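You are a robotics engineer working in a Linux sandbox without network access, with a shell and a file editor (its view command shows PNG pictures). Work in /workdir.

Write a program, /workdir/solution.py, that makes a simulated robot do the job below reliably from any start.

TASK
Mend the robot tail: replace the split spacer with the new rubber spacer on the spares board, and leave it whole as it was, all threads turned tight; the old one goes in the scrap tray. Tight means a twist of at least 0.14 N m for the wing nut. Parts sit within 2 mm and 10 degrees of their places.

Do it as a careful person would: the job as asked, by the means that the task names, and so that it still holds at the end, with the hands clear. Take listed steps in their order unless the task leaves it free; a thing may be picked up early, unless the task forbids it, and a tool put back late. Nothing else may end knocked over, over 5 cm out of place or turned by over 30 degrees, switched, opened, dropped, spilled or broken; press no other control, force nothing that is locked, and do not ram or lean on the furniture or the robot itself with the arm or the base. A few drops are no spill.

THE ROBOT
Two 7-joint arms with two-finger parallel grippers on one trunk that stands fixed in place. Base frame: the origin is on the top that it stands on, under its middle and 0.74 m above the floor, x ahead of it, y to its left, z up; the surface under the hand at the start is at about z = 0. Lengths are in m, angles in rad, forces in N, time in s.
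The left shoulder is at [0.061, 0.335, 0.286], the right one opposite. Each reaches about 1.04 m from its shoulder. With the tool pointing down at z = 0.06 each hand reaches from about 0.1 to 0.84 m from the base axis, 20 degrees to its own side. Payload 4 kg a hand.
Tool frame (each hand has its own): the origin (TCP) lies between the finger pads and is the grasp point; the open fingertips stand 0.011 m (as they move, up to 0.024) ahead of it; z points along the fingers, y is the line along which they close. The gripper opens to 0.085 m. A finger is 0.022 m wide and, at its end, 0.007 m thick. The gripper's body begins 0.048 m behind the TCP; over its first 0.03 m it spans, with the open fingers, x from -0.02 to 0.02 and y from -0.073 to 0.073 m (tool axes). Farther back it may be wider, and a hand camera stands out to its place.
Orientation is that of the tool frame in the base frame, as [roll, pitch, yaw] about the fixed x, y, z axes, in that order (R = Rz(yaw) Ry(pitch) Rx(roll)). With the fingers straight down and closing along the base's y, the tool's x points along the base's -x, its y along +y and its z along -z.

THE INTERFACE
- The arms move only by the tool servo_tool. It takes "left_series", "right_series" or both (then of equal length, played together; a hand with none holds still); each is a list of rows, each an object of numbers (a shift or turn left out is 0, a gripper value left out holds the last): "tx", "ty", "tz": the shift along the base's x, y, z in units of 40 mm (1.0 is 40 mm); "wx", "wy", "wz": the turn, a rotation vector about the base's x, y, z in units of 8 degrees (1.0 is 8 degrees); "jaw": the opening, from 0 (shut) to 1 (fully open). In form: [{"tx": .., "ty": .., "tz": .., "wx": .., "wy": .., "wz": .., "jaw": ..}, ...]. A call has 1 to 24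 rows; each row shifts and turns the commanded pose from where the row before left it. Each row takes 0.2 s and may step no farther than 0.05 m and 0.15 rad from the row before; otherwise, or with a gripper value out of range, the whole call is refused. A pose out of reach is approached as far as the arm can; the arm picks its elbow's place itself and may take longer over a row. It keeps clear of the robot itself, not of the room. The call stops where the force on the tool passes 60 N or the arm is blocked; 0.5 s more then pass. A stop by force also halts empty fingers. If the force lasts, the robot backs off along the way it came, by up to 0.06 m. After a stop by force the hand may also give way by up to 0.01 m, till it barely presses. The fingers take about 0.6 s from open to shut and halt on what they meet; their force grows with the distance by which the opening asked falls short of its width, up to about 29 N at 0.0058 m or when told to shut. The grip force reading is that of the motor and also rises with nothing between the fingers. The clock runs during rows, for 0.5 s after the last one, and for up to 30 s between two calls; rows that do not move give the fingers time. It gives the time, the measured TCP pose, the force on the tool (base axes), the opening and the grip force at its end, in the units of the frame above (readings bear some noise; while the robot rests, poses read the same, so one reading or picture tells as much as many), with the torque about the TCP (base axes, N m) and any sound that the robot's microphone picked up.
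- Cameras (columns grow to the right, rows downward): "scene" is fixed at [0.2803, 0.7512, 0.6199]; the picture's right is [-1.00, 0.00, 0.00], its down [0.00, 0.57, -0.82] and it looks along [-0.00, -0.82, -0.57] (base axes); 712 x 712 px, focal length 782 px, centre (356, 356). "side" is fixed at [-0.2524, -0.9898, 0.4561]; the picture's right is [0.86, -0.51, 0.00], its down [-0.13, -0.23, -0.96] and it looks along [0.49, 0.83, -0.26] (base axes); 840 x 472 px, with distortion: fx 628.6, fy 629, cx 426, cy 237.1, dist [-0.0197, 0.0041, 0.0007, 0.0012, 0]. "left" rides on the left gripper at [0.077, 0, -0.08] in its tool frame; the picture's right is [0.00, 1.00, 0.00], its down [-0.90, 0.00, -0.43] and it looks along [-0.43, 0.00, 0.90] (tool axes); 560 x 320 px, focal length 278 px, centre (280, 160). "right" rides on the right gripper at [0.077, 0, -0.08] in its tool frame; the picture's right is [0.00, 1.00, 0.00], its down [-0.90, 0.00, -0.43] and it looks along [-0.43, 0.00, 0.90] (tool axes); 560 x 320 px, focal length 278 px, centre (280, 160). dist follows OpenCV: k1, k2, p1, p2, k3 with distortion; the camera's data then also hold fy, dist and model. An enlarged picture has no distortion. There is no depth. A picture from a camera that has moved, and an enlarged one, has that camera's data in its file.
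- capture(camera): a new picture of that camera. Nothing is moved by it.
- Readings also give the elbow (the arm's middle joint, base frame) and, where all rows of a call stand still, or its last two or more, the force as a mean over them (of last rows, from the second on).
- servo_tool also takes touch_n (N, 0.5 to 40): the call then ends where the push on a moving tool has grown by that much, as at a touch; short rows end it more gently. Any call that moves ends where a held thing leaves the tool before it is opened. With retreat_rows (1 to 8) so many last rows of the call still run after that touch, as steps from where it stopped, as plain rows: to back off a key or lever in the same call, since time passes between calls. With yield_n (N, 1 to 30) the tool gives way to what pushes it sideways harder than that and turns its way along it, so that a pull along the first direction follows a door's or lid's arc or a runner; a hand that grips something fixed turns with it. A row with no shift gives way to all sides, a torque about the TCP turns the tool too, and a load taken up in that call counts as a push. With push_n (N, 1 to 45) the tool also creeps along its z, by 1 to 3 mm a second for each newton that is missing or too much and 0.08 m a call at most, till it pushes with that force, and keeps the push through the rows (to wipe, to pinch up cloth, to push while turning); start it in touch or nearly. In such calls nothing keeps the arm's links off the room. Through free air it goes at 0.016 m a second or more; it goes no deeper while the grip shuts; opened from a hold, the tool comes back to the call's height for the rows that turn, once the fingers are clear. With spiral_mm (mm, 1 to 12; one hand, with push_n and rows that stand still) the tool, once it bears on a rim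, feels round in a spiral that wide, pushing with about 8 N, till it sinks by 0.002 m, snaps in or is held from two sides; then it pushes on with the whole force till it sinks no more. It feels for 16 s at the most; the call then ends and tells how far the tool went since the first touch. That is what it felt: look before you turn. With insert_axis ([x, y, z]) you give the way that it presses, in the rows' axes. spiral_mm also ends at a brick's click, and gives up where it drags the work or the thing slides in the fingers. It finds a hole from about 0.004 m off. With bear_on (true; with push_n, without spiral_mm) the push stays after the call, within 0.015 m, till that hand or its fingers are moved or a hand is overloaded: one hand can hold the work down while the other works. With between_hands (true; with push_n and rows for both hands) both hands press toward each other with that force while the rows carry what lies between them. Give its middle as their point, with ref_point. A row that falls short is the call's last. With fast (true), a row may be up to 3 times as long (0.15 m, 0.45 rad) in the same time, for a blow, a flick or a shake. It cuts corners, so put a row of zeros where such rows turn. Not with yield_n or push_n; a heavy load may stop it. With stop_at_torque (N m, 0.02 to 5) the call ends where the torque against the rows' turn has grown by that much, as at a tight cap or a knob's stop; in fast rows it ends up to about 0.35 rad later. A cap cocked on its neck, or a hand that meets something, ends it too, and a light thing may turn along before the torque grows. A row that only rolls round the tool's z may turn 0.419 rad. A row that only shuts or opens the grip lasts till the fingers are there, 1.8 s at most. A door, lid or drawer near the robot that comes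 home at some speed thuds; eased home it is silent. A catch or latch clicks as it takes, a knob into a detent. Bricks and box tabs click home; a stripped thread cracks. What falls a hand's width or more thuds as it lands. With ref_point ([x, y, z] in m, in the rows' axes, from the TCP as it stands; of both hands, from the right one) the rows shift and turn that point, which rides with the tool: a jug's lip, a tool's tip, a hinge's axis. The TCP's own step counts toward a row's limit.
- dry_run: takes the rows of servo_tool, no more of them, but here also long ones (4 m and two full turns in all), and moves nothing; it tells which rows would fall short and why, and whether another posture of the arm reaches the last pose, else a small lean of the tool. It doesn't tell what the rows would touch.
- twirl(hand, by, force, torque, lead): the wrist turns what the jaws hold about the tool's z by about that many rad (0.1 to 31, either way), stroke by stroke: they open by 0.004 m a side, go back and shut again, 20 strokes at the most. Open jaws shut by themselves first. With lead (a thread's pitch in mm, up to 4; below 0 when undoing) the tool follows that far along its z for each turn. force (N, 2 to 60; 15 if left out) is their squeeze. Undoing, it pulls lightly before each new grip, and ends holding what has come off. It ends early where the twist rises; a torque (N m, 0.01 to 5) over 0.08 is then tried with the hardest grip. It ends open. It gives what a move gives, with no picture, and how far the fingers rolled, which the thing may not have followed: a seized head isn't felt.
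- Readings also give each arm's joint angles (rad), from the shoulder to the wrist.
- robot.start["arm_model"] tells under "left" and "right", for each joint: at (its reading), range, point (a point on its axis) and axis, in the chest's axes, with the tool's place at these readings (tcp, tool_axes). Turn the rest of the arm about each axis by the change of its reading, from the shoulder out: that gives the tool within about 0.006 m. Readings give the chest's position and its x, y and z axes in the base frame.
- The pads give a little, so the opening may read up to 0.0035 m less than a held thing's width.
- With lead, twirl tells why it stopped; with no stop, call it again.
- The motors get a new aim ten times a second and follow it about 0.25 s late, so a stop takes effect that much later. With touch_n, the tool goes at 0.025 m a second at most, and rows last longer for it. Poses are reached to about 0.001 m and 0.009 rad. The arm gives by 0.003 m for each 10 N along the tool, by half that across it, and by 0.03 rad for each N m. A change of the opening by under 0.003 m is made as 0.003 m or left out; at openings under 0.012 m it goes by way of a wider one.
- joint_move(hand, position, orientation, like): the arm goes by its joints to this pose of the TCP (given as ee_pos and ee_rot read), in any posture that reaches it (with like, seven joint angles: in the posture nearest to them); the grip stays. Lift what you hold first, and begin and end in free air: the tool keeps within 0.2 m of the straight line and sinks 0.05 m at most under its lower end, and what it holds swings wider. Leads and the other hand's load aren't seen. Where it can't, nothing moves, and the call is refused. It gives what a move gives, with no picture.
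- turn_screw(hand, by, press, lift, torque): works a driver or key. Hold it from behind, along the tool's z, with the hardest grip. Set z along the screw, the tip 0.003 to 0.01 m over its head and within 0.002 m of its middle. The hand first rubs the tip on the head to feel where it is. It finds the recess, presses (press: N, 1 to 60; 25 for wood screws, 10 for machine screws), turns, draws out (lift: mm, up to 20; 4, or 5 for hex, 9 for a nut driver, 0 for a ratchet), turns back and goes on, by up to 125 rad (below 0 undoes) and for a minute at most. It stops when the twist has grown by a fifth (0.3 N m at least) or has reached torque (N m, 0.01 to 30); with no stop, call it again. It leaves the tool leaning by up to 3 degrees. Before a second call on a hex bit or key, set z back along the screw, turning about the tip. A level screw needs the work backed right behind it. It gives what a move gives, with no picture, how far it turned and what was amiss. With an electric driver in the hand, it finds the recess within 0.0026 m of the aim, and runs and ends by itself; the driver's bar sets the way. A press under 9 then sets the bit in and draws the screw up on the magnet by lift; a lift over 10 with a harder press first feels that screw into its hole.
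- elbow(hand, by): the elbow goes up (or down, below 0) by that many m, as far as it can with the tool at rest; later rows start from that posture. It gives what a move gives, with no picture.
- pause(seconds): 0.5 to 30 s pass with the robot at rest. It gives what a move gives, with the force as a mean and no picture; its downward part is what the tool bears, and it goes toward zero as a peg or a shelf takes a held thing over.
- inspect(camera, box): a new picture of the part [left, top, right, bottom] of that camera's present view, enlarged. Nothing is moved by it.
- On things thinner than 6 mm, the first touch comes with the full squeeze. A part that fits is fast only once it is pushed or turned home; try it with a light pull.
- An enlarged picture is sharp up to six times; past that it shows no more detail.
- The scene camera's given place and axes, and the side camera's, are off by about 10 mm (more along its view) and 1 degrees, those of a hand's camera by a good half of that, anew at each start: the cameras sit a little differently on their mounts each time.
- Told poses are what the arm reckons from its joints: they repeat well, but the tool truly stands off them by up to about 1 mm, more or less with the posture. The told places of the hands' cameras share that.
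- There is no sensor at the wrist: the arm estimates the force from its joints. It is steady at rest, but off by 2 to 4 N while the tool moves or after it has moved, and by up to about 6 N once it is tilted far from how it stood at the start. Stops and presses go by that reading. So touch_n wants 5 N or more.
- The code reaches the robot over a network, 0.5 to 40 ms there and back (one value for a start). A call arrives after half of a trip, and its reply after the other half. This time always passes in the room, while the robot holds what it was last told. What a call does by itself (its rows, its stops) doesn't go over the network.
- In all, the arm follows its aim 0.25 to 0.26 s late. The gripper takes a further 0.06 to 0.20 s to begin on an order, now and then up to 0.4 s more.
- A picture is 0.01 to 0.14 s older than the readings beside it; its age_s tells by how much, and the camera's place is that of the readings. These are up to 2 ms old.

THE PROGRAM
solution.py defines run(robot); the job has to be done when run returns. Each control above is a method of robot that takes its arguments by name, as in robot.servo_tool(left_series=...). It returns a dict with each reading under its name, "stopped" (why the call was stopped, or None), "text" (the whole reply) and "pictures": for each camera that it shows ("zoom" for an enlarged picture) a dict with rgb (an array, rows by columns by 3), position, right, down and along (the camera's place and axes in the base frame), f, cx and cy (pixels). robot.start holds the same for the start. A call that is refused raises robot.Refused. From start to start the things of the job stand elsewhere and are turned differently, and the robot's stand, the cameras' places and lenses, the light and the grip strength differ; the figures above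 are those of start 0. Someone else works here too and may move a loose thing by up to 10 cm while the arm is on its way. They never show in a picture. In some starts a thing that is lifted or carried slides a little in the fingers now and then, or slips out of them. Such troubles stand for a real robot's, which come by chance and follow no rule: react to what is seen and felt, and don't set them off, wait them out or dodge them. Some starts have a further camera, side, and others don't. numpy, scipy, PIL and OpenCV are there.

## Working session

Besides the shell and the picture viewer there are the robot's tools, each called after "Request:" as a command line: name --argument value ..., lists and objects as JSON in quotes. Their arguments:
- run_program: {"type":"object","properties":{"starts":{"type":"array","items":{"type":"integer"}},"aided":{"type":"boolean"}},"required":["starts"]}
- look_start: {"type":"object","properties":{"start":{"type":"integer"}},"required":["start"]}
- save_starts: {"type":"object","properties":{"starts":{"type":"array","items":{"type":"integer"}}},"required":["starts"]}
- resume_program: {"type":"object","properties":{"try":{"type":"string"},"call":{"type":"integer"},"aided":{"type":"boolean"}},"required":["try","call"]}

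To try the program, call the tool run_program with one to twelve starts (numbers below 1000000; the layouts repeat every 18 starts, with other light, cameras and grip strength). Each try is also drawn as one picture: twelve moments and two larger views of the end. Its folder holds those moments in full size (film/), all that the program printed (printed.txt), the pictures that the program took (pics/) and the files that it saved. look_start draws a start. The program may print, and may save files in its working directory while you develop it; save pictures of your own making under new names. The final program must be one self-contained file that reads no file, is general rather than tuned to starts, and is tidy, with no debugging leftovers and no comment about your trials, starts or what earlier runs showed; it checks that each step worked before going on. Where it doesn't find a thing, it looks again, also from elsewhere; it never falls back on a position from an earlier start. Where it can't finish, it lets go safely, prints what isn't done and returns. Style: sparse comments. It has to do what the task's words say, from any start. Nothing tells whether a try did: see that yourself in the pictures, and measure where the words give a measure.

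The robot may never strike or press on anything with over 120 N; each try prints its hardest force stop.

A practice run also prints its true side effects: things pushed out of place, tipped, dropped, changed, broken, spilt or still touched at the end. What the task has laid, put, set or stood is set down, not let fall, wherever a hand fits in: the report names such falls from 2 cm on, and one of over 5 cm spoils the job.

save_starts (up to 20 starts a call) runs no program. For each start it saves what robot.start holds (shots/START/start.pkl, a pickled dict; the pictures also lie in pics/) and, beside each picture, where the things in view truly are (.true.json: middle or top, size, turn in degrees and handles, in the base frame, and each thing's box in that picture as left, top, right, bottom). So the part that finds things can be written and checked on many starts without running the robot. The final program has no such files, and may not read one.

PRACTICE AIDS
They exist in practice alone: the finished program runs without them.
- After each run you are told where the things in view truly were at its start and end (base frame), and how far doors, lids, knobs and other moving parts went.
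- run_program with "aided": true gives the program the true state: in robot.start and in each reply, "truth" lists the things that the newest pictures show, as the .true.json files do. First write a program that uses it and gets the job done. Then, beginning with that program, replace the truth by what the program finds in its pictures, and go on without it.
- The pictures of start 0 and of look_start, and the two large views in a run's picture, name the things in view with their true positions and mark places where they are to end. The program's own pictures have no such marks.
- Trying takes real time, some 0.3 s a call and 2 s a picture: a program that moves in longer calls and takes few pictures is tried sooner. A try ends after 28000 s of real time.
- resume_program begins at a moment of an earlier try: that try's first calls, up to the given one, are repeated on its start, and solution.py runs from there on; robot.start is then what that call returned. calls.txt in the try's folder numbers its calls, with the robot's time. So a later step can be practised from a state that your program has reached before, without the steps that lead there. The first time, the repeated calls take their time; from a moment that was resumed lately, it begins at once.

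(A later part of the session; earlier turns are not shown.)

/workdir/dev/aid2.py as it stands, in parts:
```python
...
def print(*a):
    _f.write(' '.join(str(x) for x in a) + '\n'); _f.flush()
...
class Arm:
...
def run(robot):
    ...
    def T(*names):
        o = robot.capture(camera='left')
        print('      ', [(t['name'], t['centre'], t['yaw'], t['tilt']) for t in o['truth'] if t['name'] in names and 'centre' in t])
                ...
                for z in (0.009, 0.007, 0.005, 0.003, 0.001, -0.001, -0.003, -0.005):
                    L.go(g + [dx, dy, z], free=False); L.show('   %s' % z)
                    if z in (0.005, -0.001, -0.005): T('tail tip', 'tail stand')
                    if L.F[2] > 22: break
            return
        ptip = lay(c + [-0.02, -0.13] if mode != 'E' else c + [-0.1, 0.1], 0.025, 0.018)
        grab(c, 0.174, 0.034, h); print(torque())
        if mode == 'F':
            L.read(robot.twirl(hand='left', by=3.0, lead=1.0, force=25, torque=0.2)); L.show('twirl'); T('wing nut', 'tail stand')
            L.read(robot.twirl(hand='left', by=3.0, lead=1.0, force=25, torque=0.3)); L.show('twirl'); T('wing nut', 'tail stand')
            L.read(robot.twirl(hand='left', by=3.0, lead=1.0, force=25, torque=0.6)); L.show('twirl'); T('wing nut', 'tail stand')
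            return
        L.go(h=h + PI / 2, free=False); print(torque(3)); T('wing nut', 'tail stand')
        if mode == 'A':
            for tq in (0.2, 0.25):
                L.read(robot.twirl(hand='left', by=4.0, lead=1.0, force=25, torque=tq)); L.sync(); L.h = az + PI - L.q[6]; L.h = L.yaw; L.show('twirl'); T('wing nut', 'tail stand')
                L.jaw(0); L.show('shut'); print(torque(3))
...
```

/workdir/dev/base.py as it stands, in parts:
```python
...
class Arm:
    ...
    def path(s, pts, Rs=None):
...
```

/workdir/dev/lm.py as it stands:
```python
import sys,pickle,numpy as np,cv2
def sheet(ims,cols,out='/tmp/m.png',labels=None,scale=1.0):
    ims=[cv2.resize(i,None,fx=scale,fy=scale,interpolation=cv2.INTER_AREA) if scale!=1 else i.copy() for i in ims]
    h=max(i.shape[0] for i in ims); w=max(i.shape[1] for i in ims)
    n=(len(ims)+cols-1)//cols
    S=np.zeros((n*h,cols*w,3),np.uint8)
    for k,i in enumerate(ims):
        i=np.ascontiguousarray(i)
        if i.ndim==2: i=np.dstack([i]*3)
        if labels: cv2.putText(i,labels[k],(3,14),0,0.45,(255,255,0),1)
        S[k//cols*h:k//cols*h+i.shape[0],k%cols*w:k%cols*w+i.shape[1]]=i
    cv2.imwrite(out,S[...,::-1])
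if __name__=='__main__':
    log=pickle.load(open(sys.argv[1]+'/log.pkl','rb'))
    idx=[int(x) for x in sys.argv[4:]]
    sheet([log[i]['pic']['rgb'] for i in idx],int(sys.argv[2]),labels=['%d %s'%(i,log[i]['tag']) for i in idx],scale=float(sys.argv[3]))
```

View /tmp/m1.png

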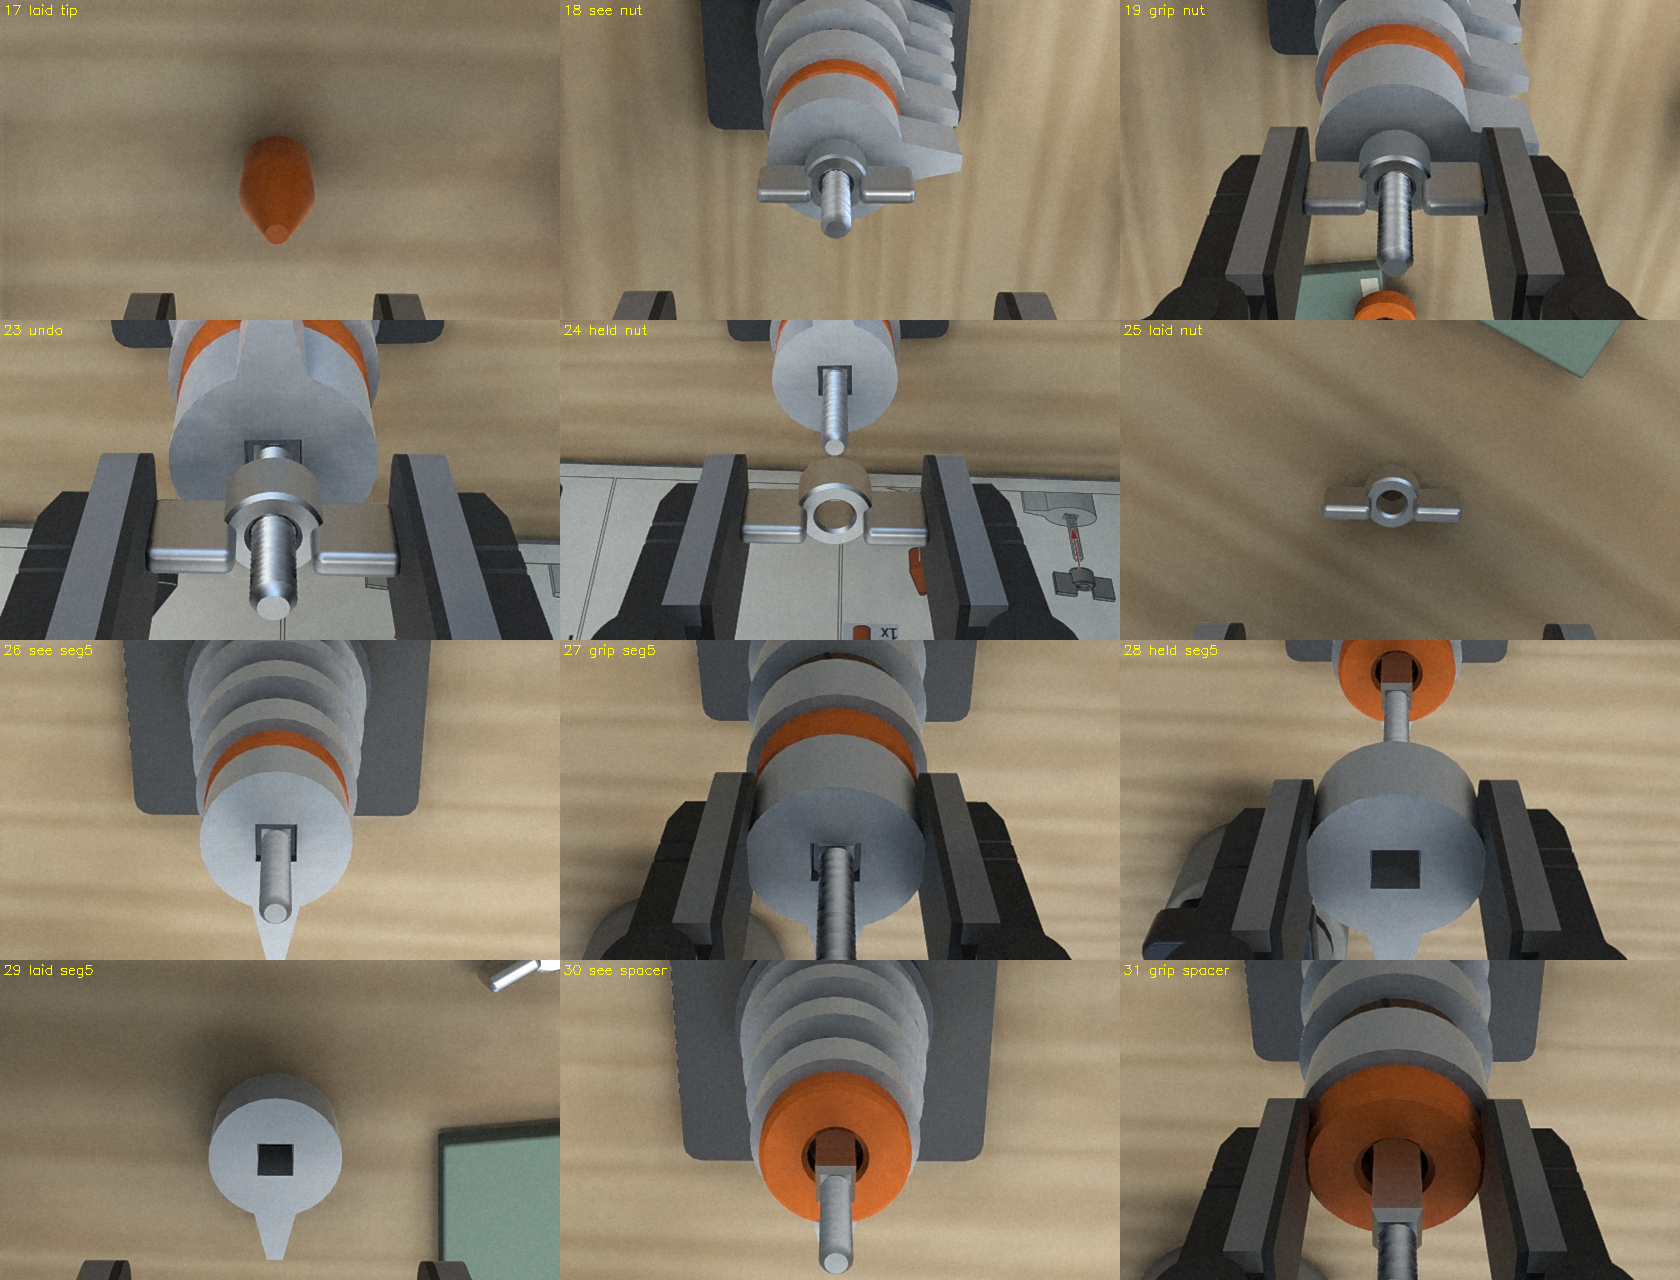

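View /tmp/m2.png

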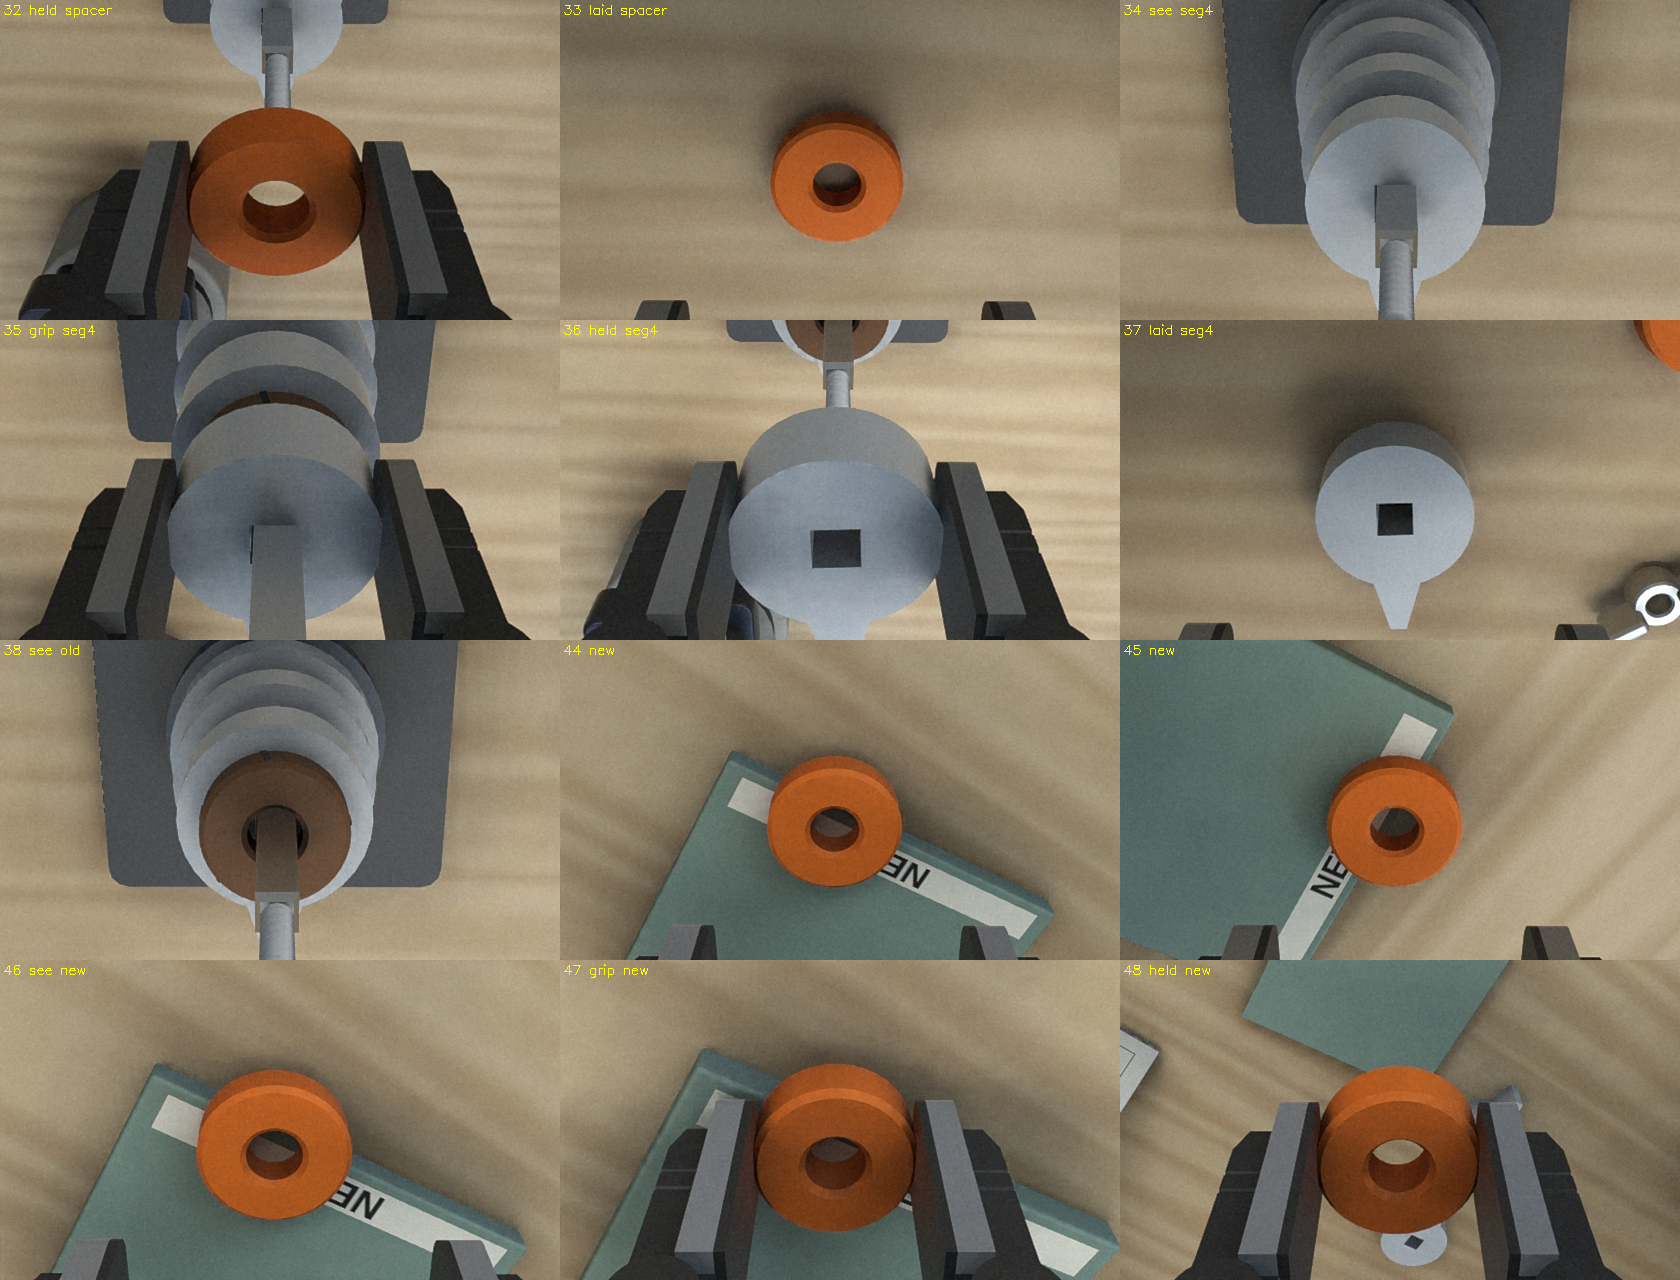

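```bash
cd /workdir; for s in 5 0 9; do echo == $s; grep -v "^{" runs/011_start$s/out.txt | sed -e 's/p \[[^]]*\] //' -e "s/('tail stand', \[[^]]*\], /(st /" -e "s/('wing nut', /(nut /" | cut -c1-250 | awk '{printf "%s%s", ($0 ~ /^(\[|  )/ ? " " : "\n"), $0}' | tr -s ' '; echo; done; cat runs/011_start5/printed.txt | tail -20
```

```text
== 5

grab t 13.2 yaw 156.0 F [ 0.6 0.2 -0.2] Mz 0.13 w 0.018 q7 -0.796 
OFF [ 0.0009 -0.0038 0.0207] t 18.2 yaw 155.8 F [-2.8 8.8 37.6] Mz -0.13 w 0.018 q7 -1.035 
laid t 19.3 yaw 155.6 F [0. 3.1 3.2] Mz 0.05 w 0.018 q7 -1.023 the force on the tool changed by as much 
grab t 28.5 yaw 156.1 F [-1.1 2.1 -0.7] Mz 0.05 w 0.034 q7 -0.798 [0.05, 0.05, 0.03, 0.04, 0.05, 0.05]
twirl t 46.3 yaw 154.7 F [ 0.4 -0.8 -2.3] Mz -0.06 w 0.0508 q7 -0.773 the torque asked for fingers rolled: 0.017 | strokes: 2 | stopped: the twist at the wrist rose to the torque asked for [(st -114.0, 0), (nut [0.27, -0.021, 0.157], -111.0, 0)]
twirl t 64.8 yaw -20.1 F [-0.6 -0.2 -1.3] Mz 0.02 w 0.0504 q7 1.869 fingers rolled: 3.002 | strokes: 3 [(st -177.0, 0), (nut [0.272, -0.02, 0.157], -177.0, 0)]
twirl t 88.8 yaw 288.5 F [-0.4 0.3 -0.6] Mz 0.07 w 0.0403 q7 2.616 fingers rolled: 3.002 | strokes: 2 [(st 124.0, 0), (nut [0.272, -0.021, 0.157], 124.0, 0)]
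== 0

grab t 14.4 yaw 197.8 F [0.2 2.1 1.7] Mz 0.12 w 0.018 q7 -1.19 
laid t 21.5 yaw 197.8 F [1.3 1.8 0.7] Mz -0.11 w 0.018 q7 -1.382 the force on the tool changed by as much 
grab t 29.9 yaw 198.3 F [ 1.1 -1. -0.5] Mz 0.02 w 0.034 q7 -1.194 [0.02, 0.03, 0.02, 0.02, 0.02, 0.02] [-0.08, -0.08, -0.08] [(st -72.0, 0), (nut [0.342, -0.006, 0.157], 18.0, 0)]
at 40 t 44.6 yaw 238.5 F [ 0.9 0.5 -0.1] Mz 0.01 w 0.034 q7 -1.808 [-0.01, -0.01, 0.0, 0.0] [(st -72.0, 0), (nut [0.343, -0.006, 0.157], -32.0, 0)]
at 20 t 50.1 yaw 218.4 F [1.4 0.7 0.6] Mz 0.21 w 0.034 q7 -1.503 [0.19, 0.19, 0.19, 0.18] [(st -72.0, 0), (nut [0.343, -0.006, 0.157], -52.0, 0)]
at 10 t 55.4 yaw 208.7 F [ 0.1 0.1 -0.5] Mz 0.1 w 0.034 q7 -1.353 [0.1, 0.07, 0.07, 0.07] [(st -72.0, 0), (nut [0.343, -0.006, 0.157], -61.0, 0)]
at 5 t 60.3 yaw 203.7 F [1.4 1.6 0.6] Mz 0.27 w 0.034 q7 -1.276 [0.23, 0.21, 0.22, 0.2] [(st -72.0, 0), (nut [0.343, -0.006, 0.157], -66.0, 0)]
at 0 t 65.3 yaw 198.6 F [1.3 2.8 2.3] Mz 0.09 w 0.034 q7 -1.196 [0.11, 0.11, 0.11, 0.09] [(st -72.0, 0), (nut [0.343, -0.006, 0.157], -71.0, 0)]
at -3 t 70.2 yaw 195.7 F [0.2 1.1 1.3] Mz 0.22 w 0.034 q7 -1.152 [0.12, 0.07, 0.03, 0.04] [(st -72.0, 0), (nut [0.343, -0.006, 0.157], -72.0, 0)]
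at -6 t 75.1 yaw 192.9 F [0.5 0.6 0.1] Mz 0.36 w 0.034 q7 -1.108 [0.28, 0.22, 0.22, 0.22] [(st -72.0, 0), (nut [0.342, -0.006, 0.157], -72.0, 0)]
at -10 t 80.0 yaw 188.7 F [ 0.8 0.9 -0.4] Mz 0.23 w 0.034 q7 -1.044 [0.14, 0.13, 0.09, 0.02] [(st -72.0, 0), (nut [0.343, -0.006, 0.157], -72.0, 0)]
at -15 t 85.0 yaw 183.5 F [0.8 0.1 0.4] Mz 0.04 w 0.034 q7 -0.96 [-0.01, -0.04, -0.13, -0.14] [(st -72.0, 0), (nut [0.343, -0.006, 0.157], -72.0, 0)]
at -20 t 89.9 yaw 178.5 F [ 1.3 -1.9 -1.2] Mz -0.02 w 0.0331 q7 -0.887 [-0.06, -0.17, -0.24, -0.22] [(st -72.0, 0), (nut [0.342, -0.006, 0.157], -72.0, 0)]
at -30 t 95.2 yaw 168.2 F [ 0.1 3.2 -1. ] Mz -0.13 w 0.0311 q7 -0.73 [-0.15, -0.21, -0.22, -0.22] [(st -72.0, 0), (nut [0.343, -0.006, 0.157], -72.0, 0)]
at -45 t 100.6 yaw 153.5 F [-1.3 3. 1.1] Mz -0.14 w 0.0131 q7 -0.504 [-0.11, -0.11, -0.12, -0.1] [(st -71.0, 0), (nut [0.342, -0.007, 0.157], -46.0, 0)]
== 9

grab t 11.8 yaw 164.1 F [ 0.1 -2.7 1.3] Mz 0.06 w 0.018 q7 -0.456 
laid t 19.0 yaw 164.1 F [-0.9 -0.8 2.2] Mz -0.01 w 0.018 q7 -0.646 the force on the tool changed by as much 
grab t 27.9 yaw 163.7 F [-0.5 -2.1 1.3] Mz -0.02 w 0.0341 q7 -0.468 [-0.03, -0.03, -0.02, -0.01, -0.02, -0.02] [0.06, 0.06, 0.06] [(st -106.0, 0), (nut [0.402, -0.01, 0.157], -16.0, 0)]
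twirl t 54.7 yaw 170.4 F [1.1 0.5 0.8] Mz 0.0 w 0.0509 q7 -0.565 the torque asked for fingers rolled: 1.239 | strokes: 3 | stopped: the twist at the wrist rose to the torque asked for [(st -106.0, 0), (nut [0.402, -0.01, 0.157], -101.0, 0)]
shut t 55.8 yaw 170.4 F [1. 0.3 1.1] Mz 0.01 w 0.0341 q7 -0.565 [0.0, 0.0, 0.01]
back t 59.7 yaw 171.8 F [-0.3 -0.1 0.6] Mz -0.22 w 0.0341 q7 -0.59 [-0.17, -0.09, -0.07] [(nut [0.402, -0.01, 0.157], -99.0, 0)]
back t 63.7 yaw 174.1 F [ 1.1 -2. 0.7] Mz -0.12 w 0.0341 q7 -0.627 [-0.07, -0.08, -0.08] [(nut [0.402, -0.01, 0.157], -98.0, 0)]
back t 67.6 yaw 175.7 F [-0.3 0.1 0.8] Mz -0.14 w 0.0341 q7 -0.649 [-0.14, -0.13, -0.12] [(nut [0.402, -0.01, 0.157], -96.0, 0)]
back t 71.6 yaw 178.1 F [0.1 0.3 1.5] Mz -0.19 w 0.0341 q7 -0.686 [-0.17, -0.16, -0.15] [(nut [0.402, -0.01, 0.157], -94.0, 0)]
back t 75.5 yaw 181.8 F [ 0.2 -0.1 0.4] Mz -0.21 w 0.0341 q7 -0.744 [-0.21, -0.2, -0.21] [(nut [0.402, -0.01, 0.157], -91.0, 0)]
back t 79.4 yaw 186.0 F [-0.7 -1.1 0.8] Mz -0.13 w 0.0341 q7 -0.808 [-0.13, -0.13, -0.12] [(nut [0.402, -0.01, 0.157], -86.0, 0)]
twirl t 105.4 yaw 112.3 F [-0.6 -2. 0.6] Mz -0.02 w 0.0132 q7 0.298 fingers rolled: 3.334 | strokes: 2 | stopped: the grip shut on nothing [(st -112.0, 0), (nut [0.403, -0.008, 0.157], -88.0, 0)]
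shut t 106.1 yaw 112.3 F [-0.6 -1.5 0.5] Mz -0.02 w 0.0132 q7 0.298 [-0.04, -0.03, -0.03]
back t 110.0 yaw 114.2 F [-0.3 -0.6 0.4] Mz -0.12 w 0.0132 q7 0.271 [-0.1, -0.09, -0.06] [(nut [0.403, -0.008, 0.157], -86.0, 0)]
back t 114.0 yaw 116.2 F [-0.1 -1.1 -0.6] Mz -0.09 w 0.0132 q7 0.239 [-0.1, -0.09, -0.09] [(nut [0.403, -0.008, 0.157], -84.0, 0)]
back t 117.9 yaw 118.3 F [ 0.6 -1.8 0.4] Mz -0.04 w 0.0132 q7 0.208 [-0.02, -0.02, -0.02] [(nut [0.403, -0.008, 0.157], -82.0, 0)]
back t 121.8 yaw 120.1 F [ 1.6 -0.7 1. ] Mz -0.03 w 0.0132 q7 0.18 [-0.03, -0.02, -0.03] [(nut [0.403, -0.008, 0.157], -80.0, 0)]
back t 125.8 yaw 124.3 F [ 0.4 -0.7 1.4] Mz -0.06 w 0.0132 q7 0.115 [-0.06, -0.04, -0.05] [(nut [0.403, -0.008, 0.157], -76.0, 0)]
back t 129.7 yaw 128.3 F [ 0.5 -1.3 1.3] Mz -0.03 w 0.0132 q7 0.054 [-0.02, -0.02, -0.03] [(nut [0.403, -0.008, 0.157], -72.0, 0)]
stop_at t 144.5 yaw 105.4 F [-0.6 -0.2 1.2] Mz -0.03 w 0.0132 q7 0.387 the torque grew by the amount asked; the [-0.03, 0.01, 0.02] [(st -112.0, 0), (nut [0.403, -0.008, 0.157], -95.0, 0)]
```

```bash
cd /workdir; python3 - <<'E'
import pickle,numpy as np,cv2,sys
sys.path.insert(0,'dev')
from lm import sheet
log=pickle.load(open('runs/010_start4/log.pkl','rb'))
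for i in (0,2,8,25,33):
    l=log[i];p=l['pic']
    Rc=np.array([p['right'],p['down'],p['along']]).T
    print(np.round(l['R'].T@Rc,4).tolist(), np.round(l['R'].T@(p['position']-l['p']),4), p['f'],p['cx'],p['cy'])
def crop(i,x,y,w=200,h=150,s=3):
    im=log[i]['pic']['rgb']; x0=max(0,x-w//2); y0=min(max(0,y-h//2),320-h)
    return cv2.resize(im[y0:y0+h,x0:x0+w],None,fx=s,fy=s,interpolation=cv2.INTER_CUBIC)
sheet([crop(25,272,180),crop(24,275,170),crop(18,275,185),crop(30,275,240),crop(33,275,175),crop(29,275,230)],3)
for t in log[3]['truth']: print(t)
E
```

```text
[[0.0001, -0.9039, -0.4278], [1.0, 0.0003, -0.0005], [0.0006, -0.4278, 0.9039]] [ 0.0768  0.0007 -0.0799] 278.3 280.0 160.0
[[-0.0, -0.9039, -0.4278], [1.0, 0.0003, -0.0008], [0.0007, -0.4278, 0.9039]] [ 0.0766  0.0005 -0.0803] 1187.4 290.7 128.0
[[0.0, -0.9035, -0.4287], [1.0001, -0.0013, 0.0027], [-0.0029, -0.4288, 0.9035]] [ 0.0763  0.0001 -0.0801] 1005.5 281.8 37.2
[[0.0003, -0.9034, -0.4287], [1.0, -0.0002, 0.001], [-0.001, -0.4288, 0.9034]] [ 0.0767  0.0004 -0.0799] 714.9 280.0 165.1
[[0.0002, -0.9018, -0.4323], [1.0, -0.0007, 0.0019], [-0.002, -0.4323, 0.9018]] [ 0.0767 -0.0005 -0.0802] 718.2 281.3 162.6
{'name': 'tail stand', 'centre': [0.205, -0.075, 0.088], 'size': [0.104, 0.104, 0.177], 'yaw': 180.0, 'tilt': 0, 'foot_top_z': [0.0, 0.177]}
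{'name': 'tail segment', 'centre': [0.198, -0.075, 0.036], 'size': [0.069, 0.056, 0.016], 'yaw': 180.0, 'tilt': 0, 'foot_top_z': [0.028, 0.044]}
{'name': 'rubber spacer', 'centre': [0.205, -0.075, 0.049], 'size': [0.033, 0.033, 0.01], 'yaw': 180.0, 'tilt': 0, 'foot_top_z': [0.044, 0.054]}
{'name': 'tail segment', 'centre': [0.198, -0.075, 0.062], 'size': [0.063, 0.05, 0.016], 'yaw': 180.0, 'tilt': 0, 'foot_top_z': [0.054, 0.07]}
{'name': 'rubber spacer', 'centre': [0.205, -0.075, 0.075], 'size': [0.033, 0.033, 0.01], 'yaw': 180.0, 'tilt': 0, 'foot_top_z': [0.07, 0.08]}
{'name': 'tail segment', 'centre': [0.198, -0.075, 0.088], 'size': [0.057, 0.044, 0.016], 'yaw': 180.0, 'tilt': 0, 'foot_top_z': [0.08, 0.096]}
{'name': 'rubber spacer', 'centre': [0.208, 0.138, 0.013], 'size': [0.033, 0.033, 0.01], 'yaw': 30.0, 'tilt': 0, 'foot_top_z': [0.008, 0.018]}
{'name': 'tail segment', 'centre': [0.198, -0.075, 0.113], 'size': [0.051, 0.038, 0.016], 'yaw': 180.0, 'tilt': 0, 'foot_top_z': [0.105, 0.121]}
{'name': 'rubber spacer', 'centre': [0.205, -0.075, 0.126], 'size': [0.033, 0.033, 0.01], 'yaw': 180.0, 'tilt': 0, 'foot_top_z': [0.121, 0.131]}
{'name': 'tail segment', 'centre': [0.198, -0.075, 0.139], 'size': [0.045, 0.032, 0.016], 'yaw': 180.0, 'tilt': 0, 'foot_top_z': [0.131, 0.147]}
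{'name': 'wing nut', 'centre': [0.205, -0.075, 0.157], 'size': [0.034, 0.014, 0.015], 'yaw': 180.0, 'tilt': 0, 'foot_top_z': [0.149, 0.164]}
{'name': 'tail tip', 'centre': [0.205, -0.075, 0.184], 'size': [0.018, 0.018, 0.034], 'yaw': 180.0, 'tilt': 0, 'foot_top_z': [0.167, 0.201]}
{'name': 'split spacer', 'centre': [0.205, -0.075, 0.101], 'size': [0.033, 0.033, 0.01], 'yaw': 180.0, 'tilt': 0, 'foot_top_z': [0.096, 0.106]}
{'name': 'scrap tray', 'top': [0.214, -0.354, 0.004], 'size': [0.1, 0.08], 'yaw': -114.0}
{'name': 'tail leaflet', 'centre': [0.434, -0.121, 0.133], 'size': [0.42, 0.193, 0.265], 'yaw': -93.0, 'tilt': 0, 'foot_top_z': [0.0, 0.265]}
{'name': 'spares board', 'centre': [0.255, 0.163, 0.004], 'size': [0.1, 0.1, 0.008], 'yaw': -84.0, 'tilt': 0, 'foot_top_z': [0.0, 0.008]}
```

View /tmp/m.png

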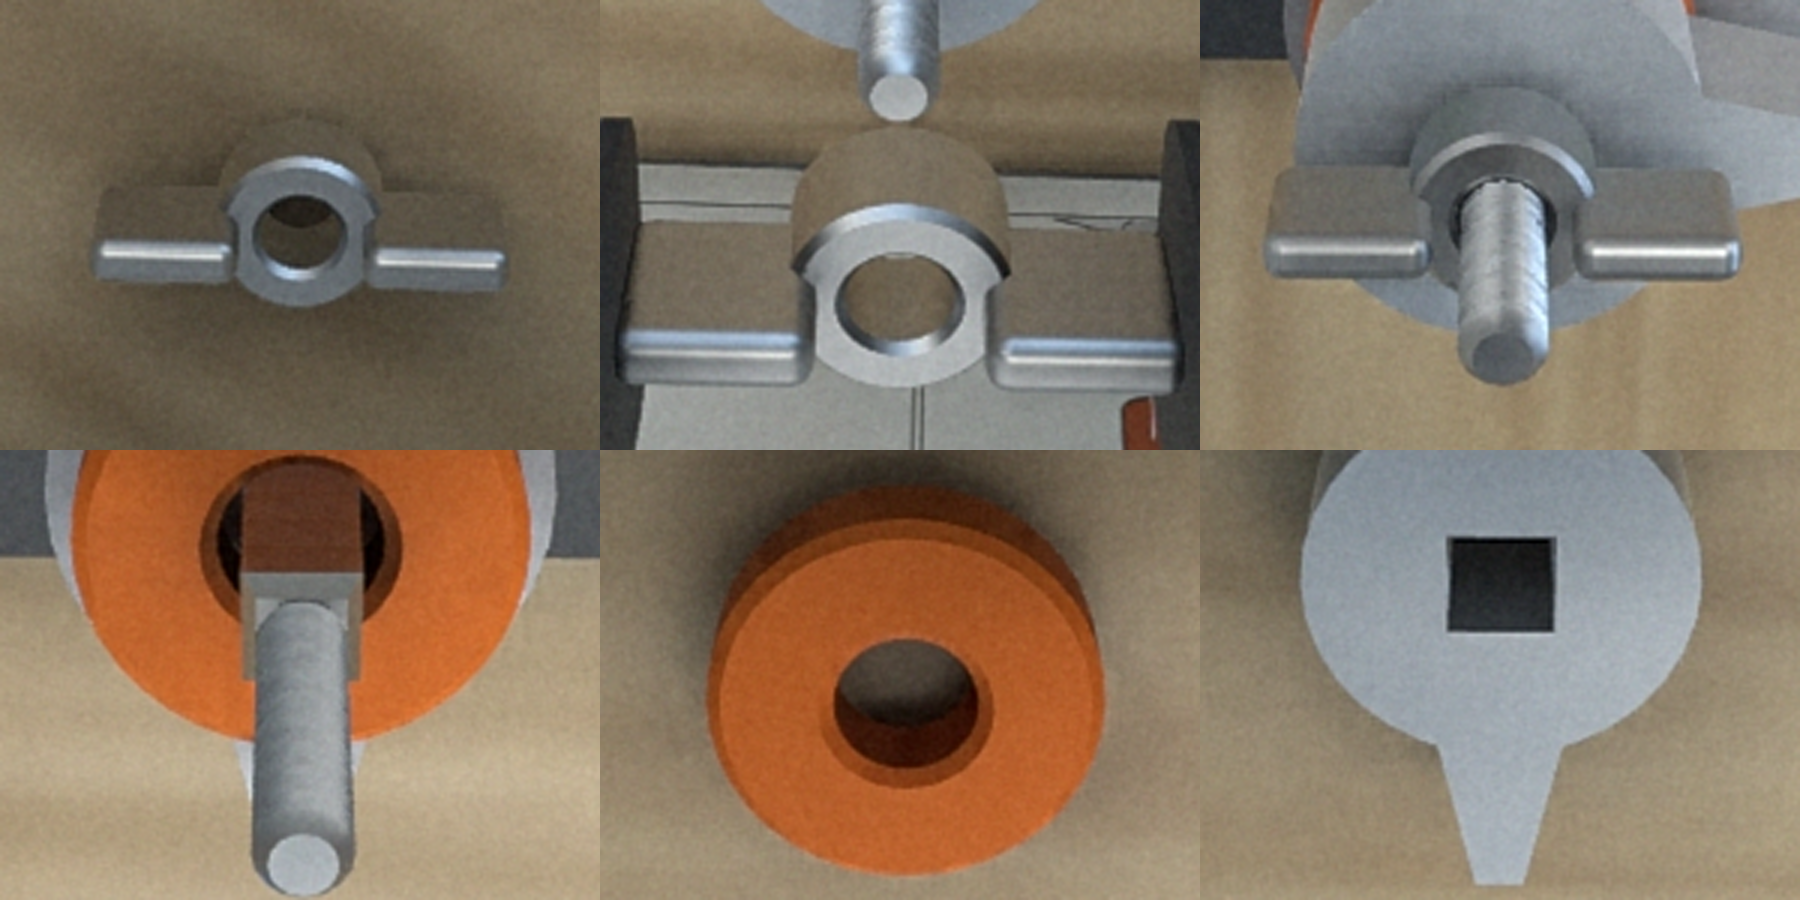

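```bash
cd /workdir; python3 - <<'E'
import pickle,numpy as np,cv2,sys
from scipy.spatial.transform import Rotation as Rot
np.set_printoptions(suppress=True,linewidth=200)
log=pickle.load(open('runs/010_start4/log.pkl','rb'))
print(log[2]['keys'])
s=pickle.load(open('shots/4/start.pkl','rb'))
for side in ('left','right'):
  p=s['pictures'][side]; R=Rot.from_euler('xyz',s[side+'_ee_rot']).as_matrix()
  Rc=np.array([p['right'],p['down'],p['along']]).T
  print(np.round(R.T@Rc,4).tolist(), np.round(R.T@(p['position']-np.array(s[side+'_ee_pos'])),4))
M=np.array([[0,-.903,-.4296],[1,0,0],[0,-.4296,.903]])
for i,l in enumerate(log[:40]):
    p=l['pic']
    Rc=np.array([p['right'],p['down'],p['along']]).T
    Rt=Rc@M.T; pt=p['position']-Rt@[0.0768,0,-0.08]
    print(i,l['tag'],(1000*(pt-l['p'])).round(1),(1000*Rot.from_matrix(Rt@l['R'].T).as_rotvec()).round(1),p['age_s'])
E
head -30 runs/010_start4/calls.txt | cut -c1-150
```

```text
['stopped', 'text', '4.27 times; it has an f, cx and cy of its own', 'truth', 'pictures']
[[0.0005, -0.9041, -0.4274], [1.0, 0.0009, -0.0008], [0.0011, -0.4274, 0.9041]] [ 0.0769  0.0007 -0.0801]
[[-0.0005, -0.9037, -0.4284], [1.0, -0.0005, 0.0001], [-0.0003, -0.4284, 0.9037]] [ 0.0766  0.0001 -0.0795]
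0 survey [-0.2  0.6 -0.2] [-0.6  2.   0.1] 0.03
1 survey [-0.2  0.2 -0.3] [-1.1  2.5 -1. ] 0.029
2 cal [-0.   0.5  0.1] [-0.7  2.  -0. ] 0.04
3 tail [-0.   0.4  0.1] [-0.8  2.  -0. ] 0.037
4 cal [-0.4  0.6 -0.1] [-0.  2. -0.] 0.033
5 cal [-0.1  0.4  0.5] [-0.1  2.6 -0.9] 0.03
6 cal [-0.3  0.8  0.2] [-1.7  2.  -0.2] 0.027
7 tail [-0.3  0.8  0.1] [-1.5  2.  -0.3] 0.024
8 cal [-0.4  0.4  0.1] [-0.9  3.   0. ] 0.025
9 tail [-0.4  0.4  0.1] [-0.9  3.  -0. ] 0.045
10 cal [-0.3  0.6  0.3] [-1.1  3.3 -1.1] 0.035
11 tail [-0.4  0.6  0.3] [-1.   3.3 -1.2] 0.022
12 cal [-0.2  0.6  0.3] [-1.6  5.  -1. ] 0.018
13 tail [-0.3  0.7  0.2] [-1.2  5.1 -0.9] 0.015
14 see tip [-0.3  0.3  0.5] [-1.2  3.3 -0.9] 0.044
15 grip tip [-0.   0.6  0.4] [-0.9  2.8 -0.2] 0.016
16 held tip [-0.   0.7  0.7] [-1.5  2.8 -0.4] 0.045
17 laid tip [-0.3  0.5  0.2] [-1.6  3.1 -0.3] 0.034
18 see nut [-0.4  0.5  0.4] [-0.9  2.1  0. ] 0.034
19 grip nut [-0.2  0.5  0.4] [-0.9  2.4 -0.1] 0.037
20 undo [0.1 0.7 0.4] [-2.3  3.8  0.2] 0.039
21 undo [-0.2  0.8  0.4] [-0.8  3.3 -0.4] 0.026
22 undo [-0.4  0.6  0.7] [-1.8  3.1 -0.4] 0.035
23 undo [-0.5  0.7  0.1] [-1.2  2.7 -1.1] 0.025
24 held nut [-0.5  0.4 -0.2] [-0.2  2.8 -0.9] 0.021
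25 laid nut [-0.3  0.4 -0.1] [0.3 1.3 0.2] 0.036
26 see seg5 [-0.4  0.5  0.3] [-1.3  2.2 -1.1] 0.026
27 grip seg5 [-0.1  0.7  0.6] [-1.7  2.  -0.9] 0.034
28 held seg5 [-0.4  0.5  0.4] [-1.8  4.1 -0.7] 0.031
29 laid seg5 [-0.   0.6  0.5] [-2.   3.3 -1.2] 0.039
30 see spacer [-0.3  0.7  0.5] [-1.3  2.   0.4] 0.037
31 grip spacer [-0.3  0.5  0.4] [-0.6  2.1 -1.3] 0.043
32 held spacer [0.  0.6 0.4] [-0.8  2.2 -1.4] 0.041
33 laid spacer [-0.3  0.3  0.4] [-2.   3.   0.2] 0.029
34 see seg4 [-0.1  0.9  0.5] [-0.6  4.2 -0.4] 0.028
35 grip seg4 [0.  0.7 0.6] [-0.6  3.8  0.4] 0.041
36 held seg4 [-0.2  0.4  0.5] [-0.3  2.7 -0.3] 0.04
37 laid seg4 [-0.3  0.4  0.4] [-0.3  3.2 -0.2] 0.025
38 see old [-0.4  0.6  0.4] [0.  4.  0.5] 0.024
39 grip old [-0.1  0.5  0.5] [-0.8  3.1 -1.3] 0.027
1 1.0 s servo_tool
2 3.1 s servo_tool
3 4.0 s servo_tool
4 7.2 s joint_move
5 7.2 s capture
6 9.7 s servo_tool
7 9.7 s capture
8 11.8 s servo_tool
9 11.8 s inspect
10 11.8 s inspect
11 13.1 s servo_tool
12 13.2 s inspect
13 14.9 s servo_tool
14 14.9 s inspect
15 16.5 s servo_tool
16 16.5 s inspect
17 16.5 s inspect
18 19.9 s servo_tool
19 19.9 s inspect
20 19.9 s inspect
21 23.2 s servo_tool
22 23.2 s inspect
23 23.3 s inspect
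24 24.6 s servo_tool
25 24.6 s inspect
26 24.6 s inspect
27 26.0 s servo_tool
28 27.3 s servo_tool
29 27.3 s inspect
30 29.9 s servo_tool
```

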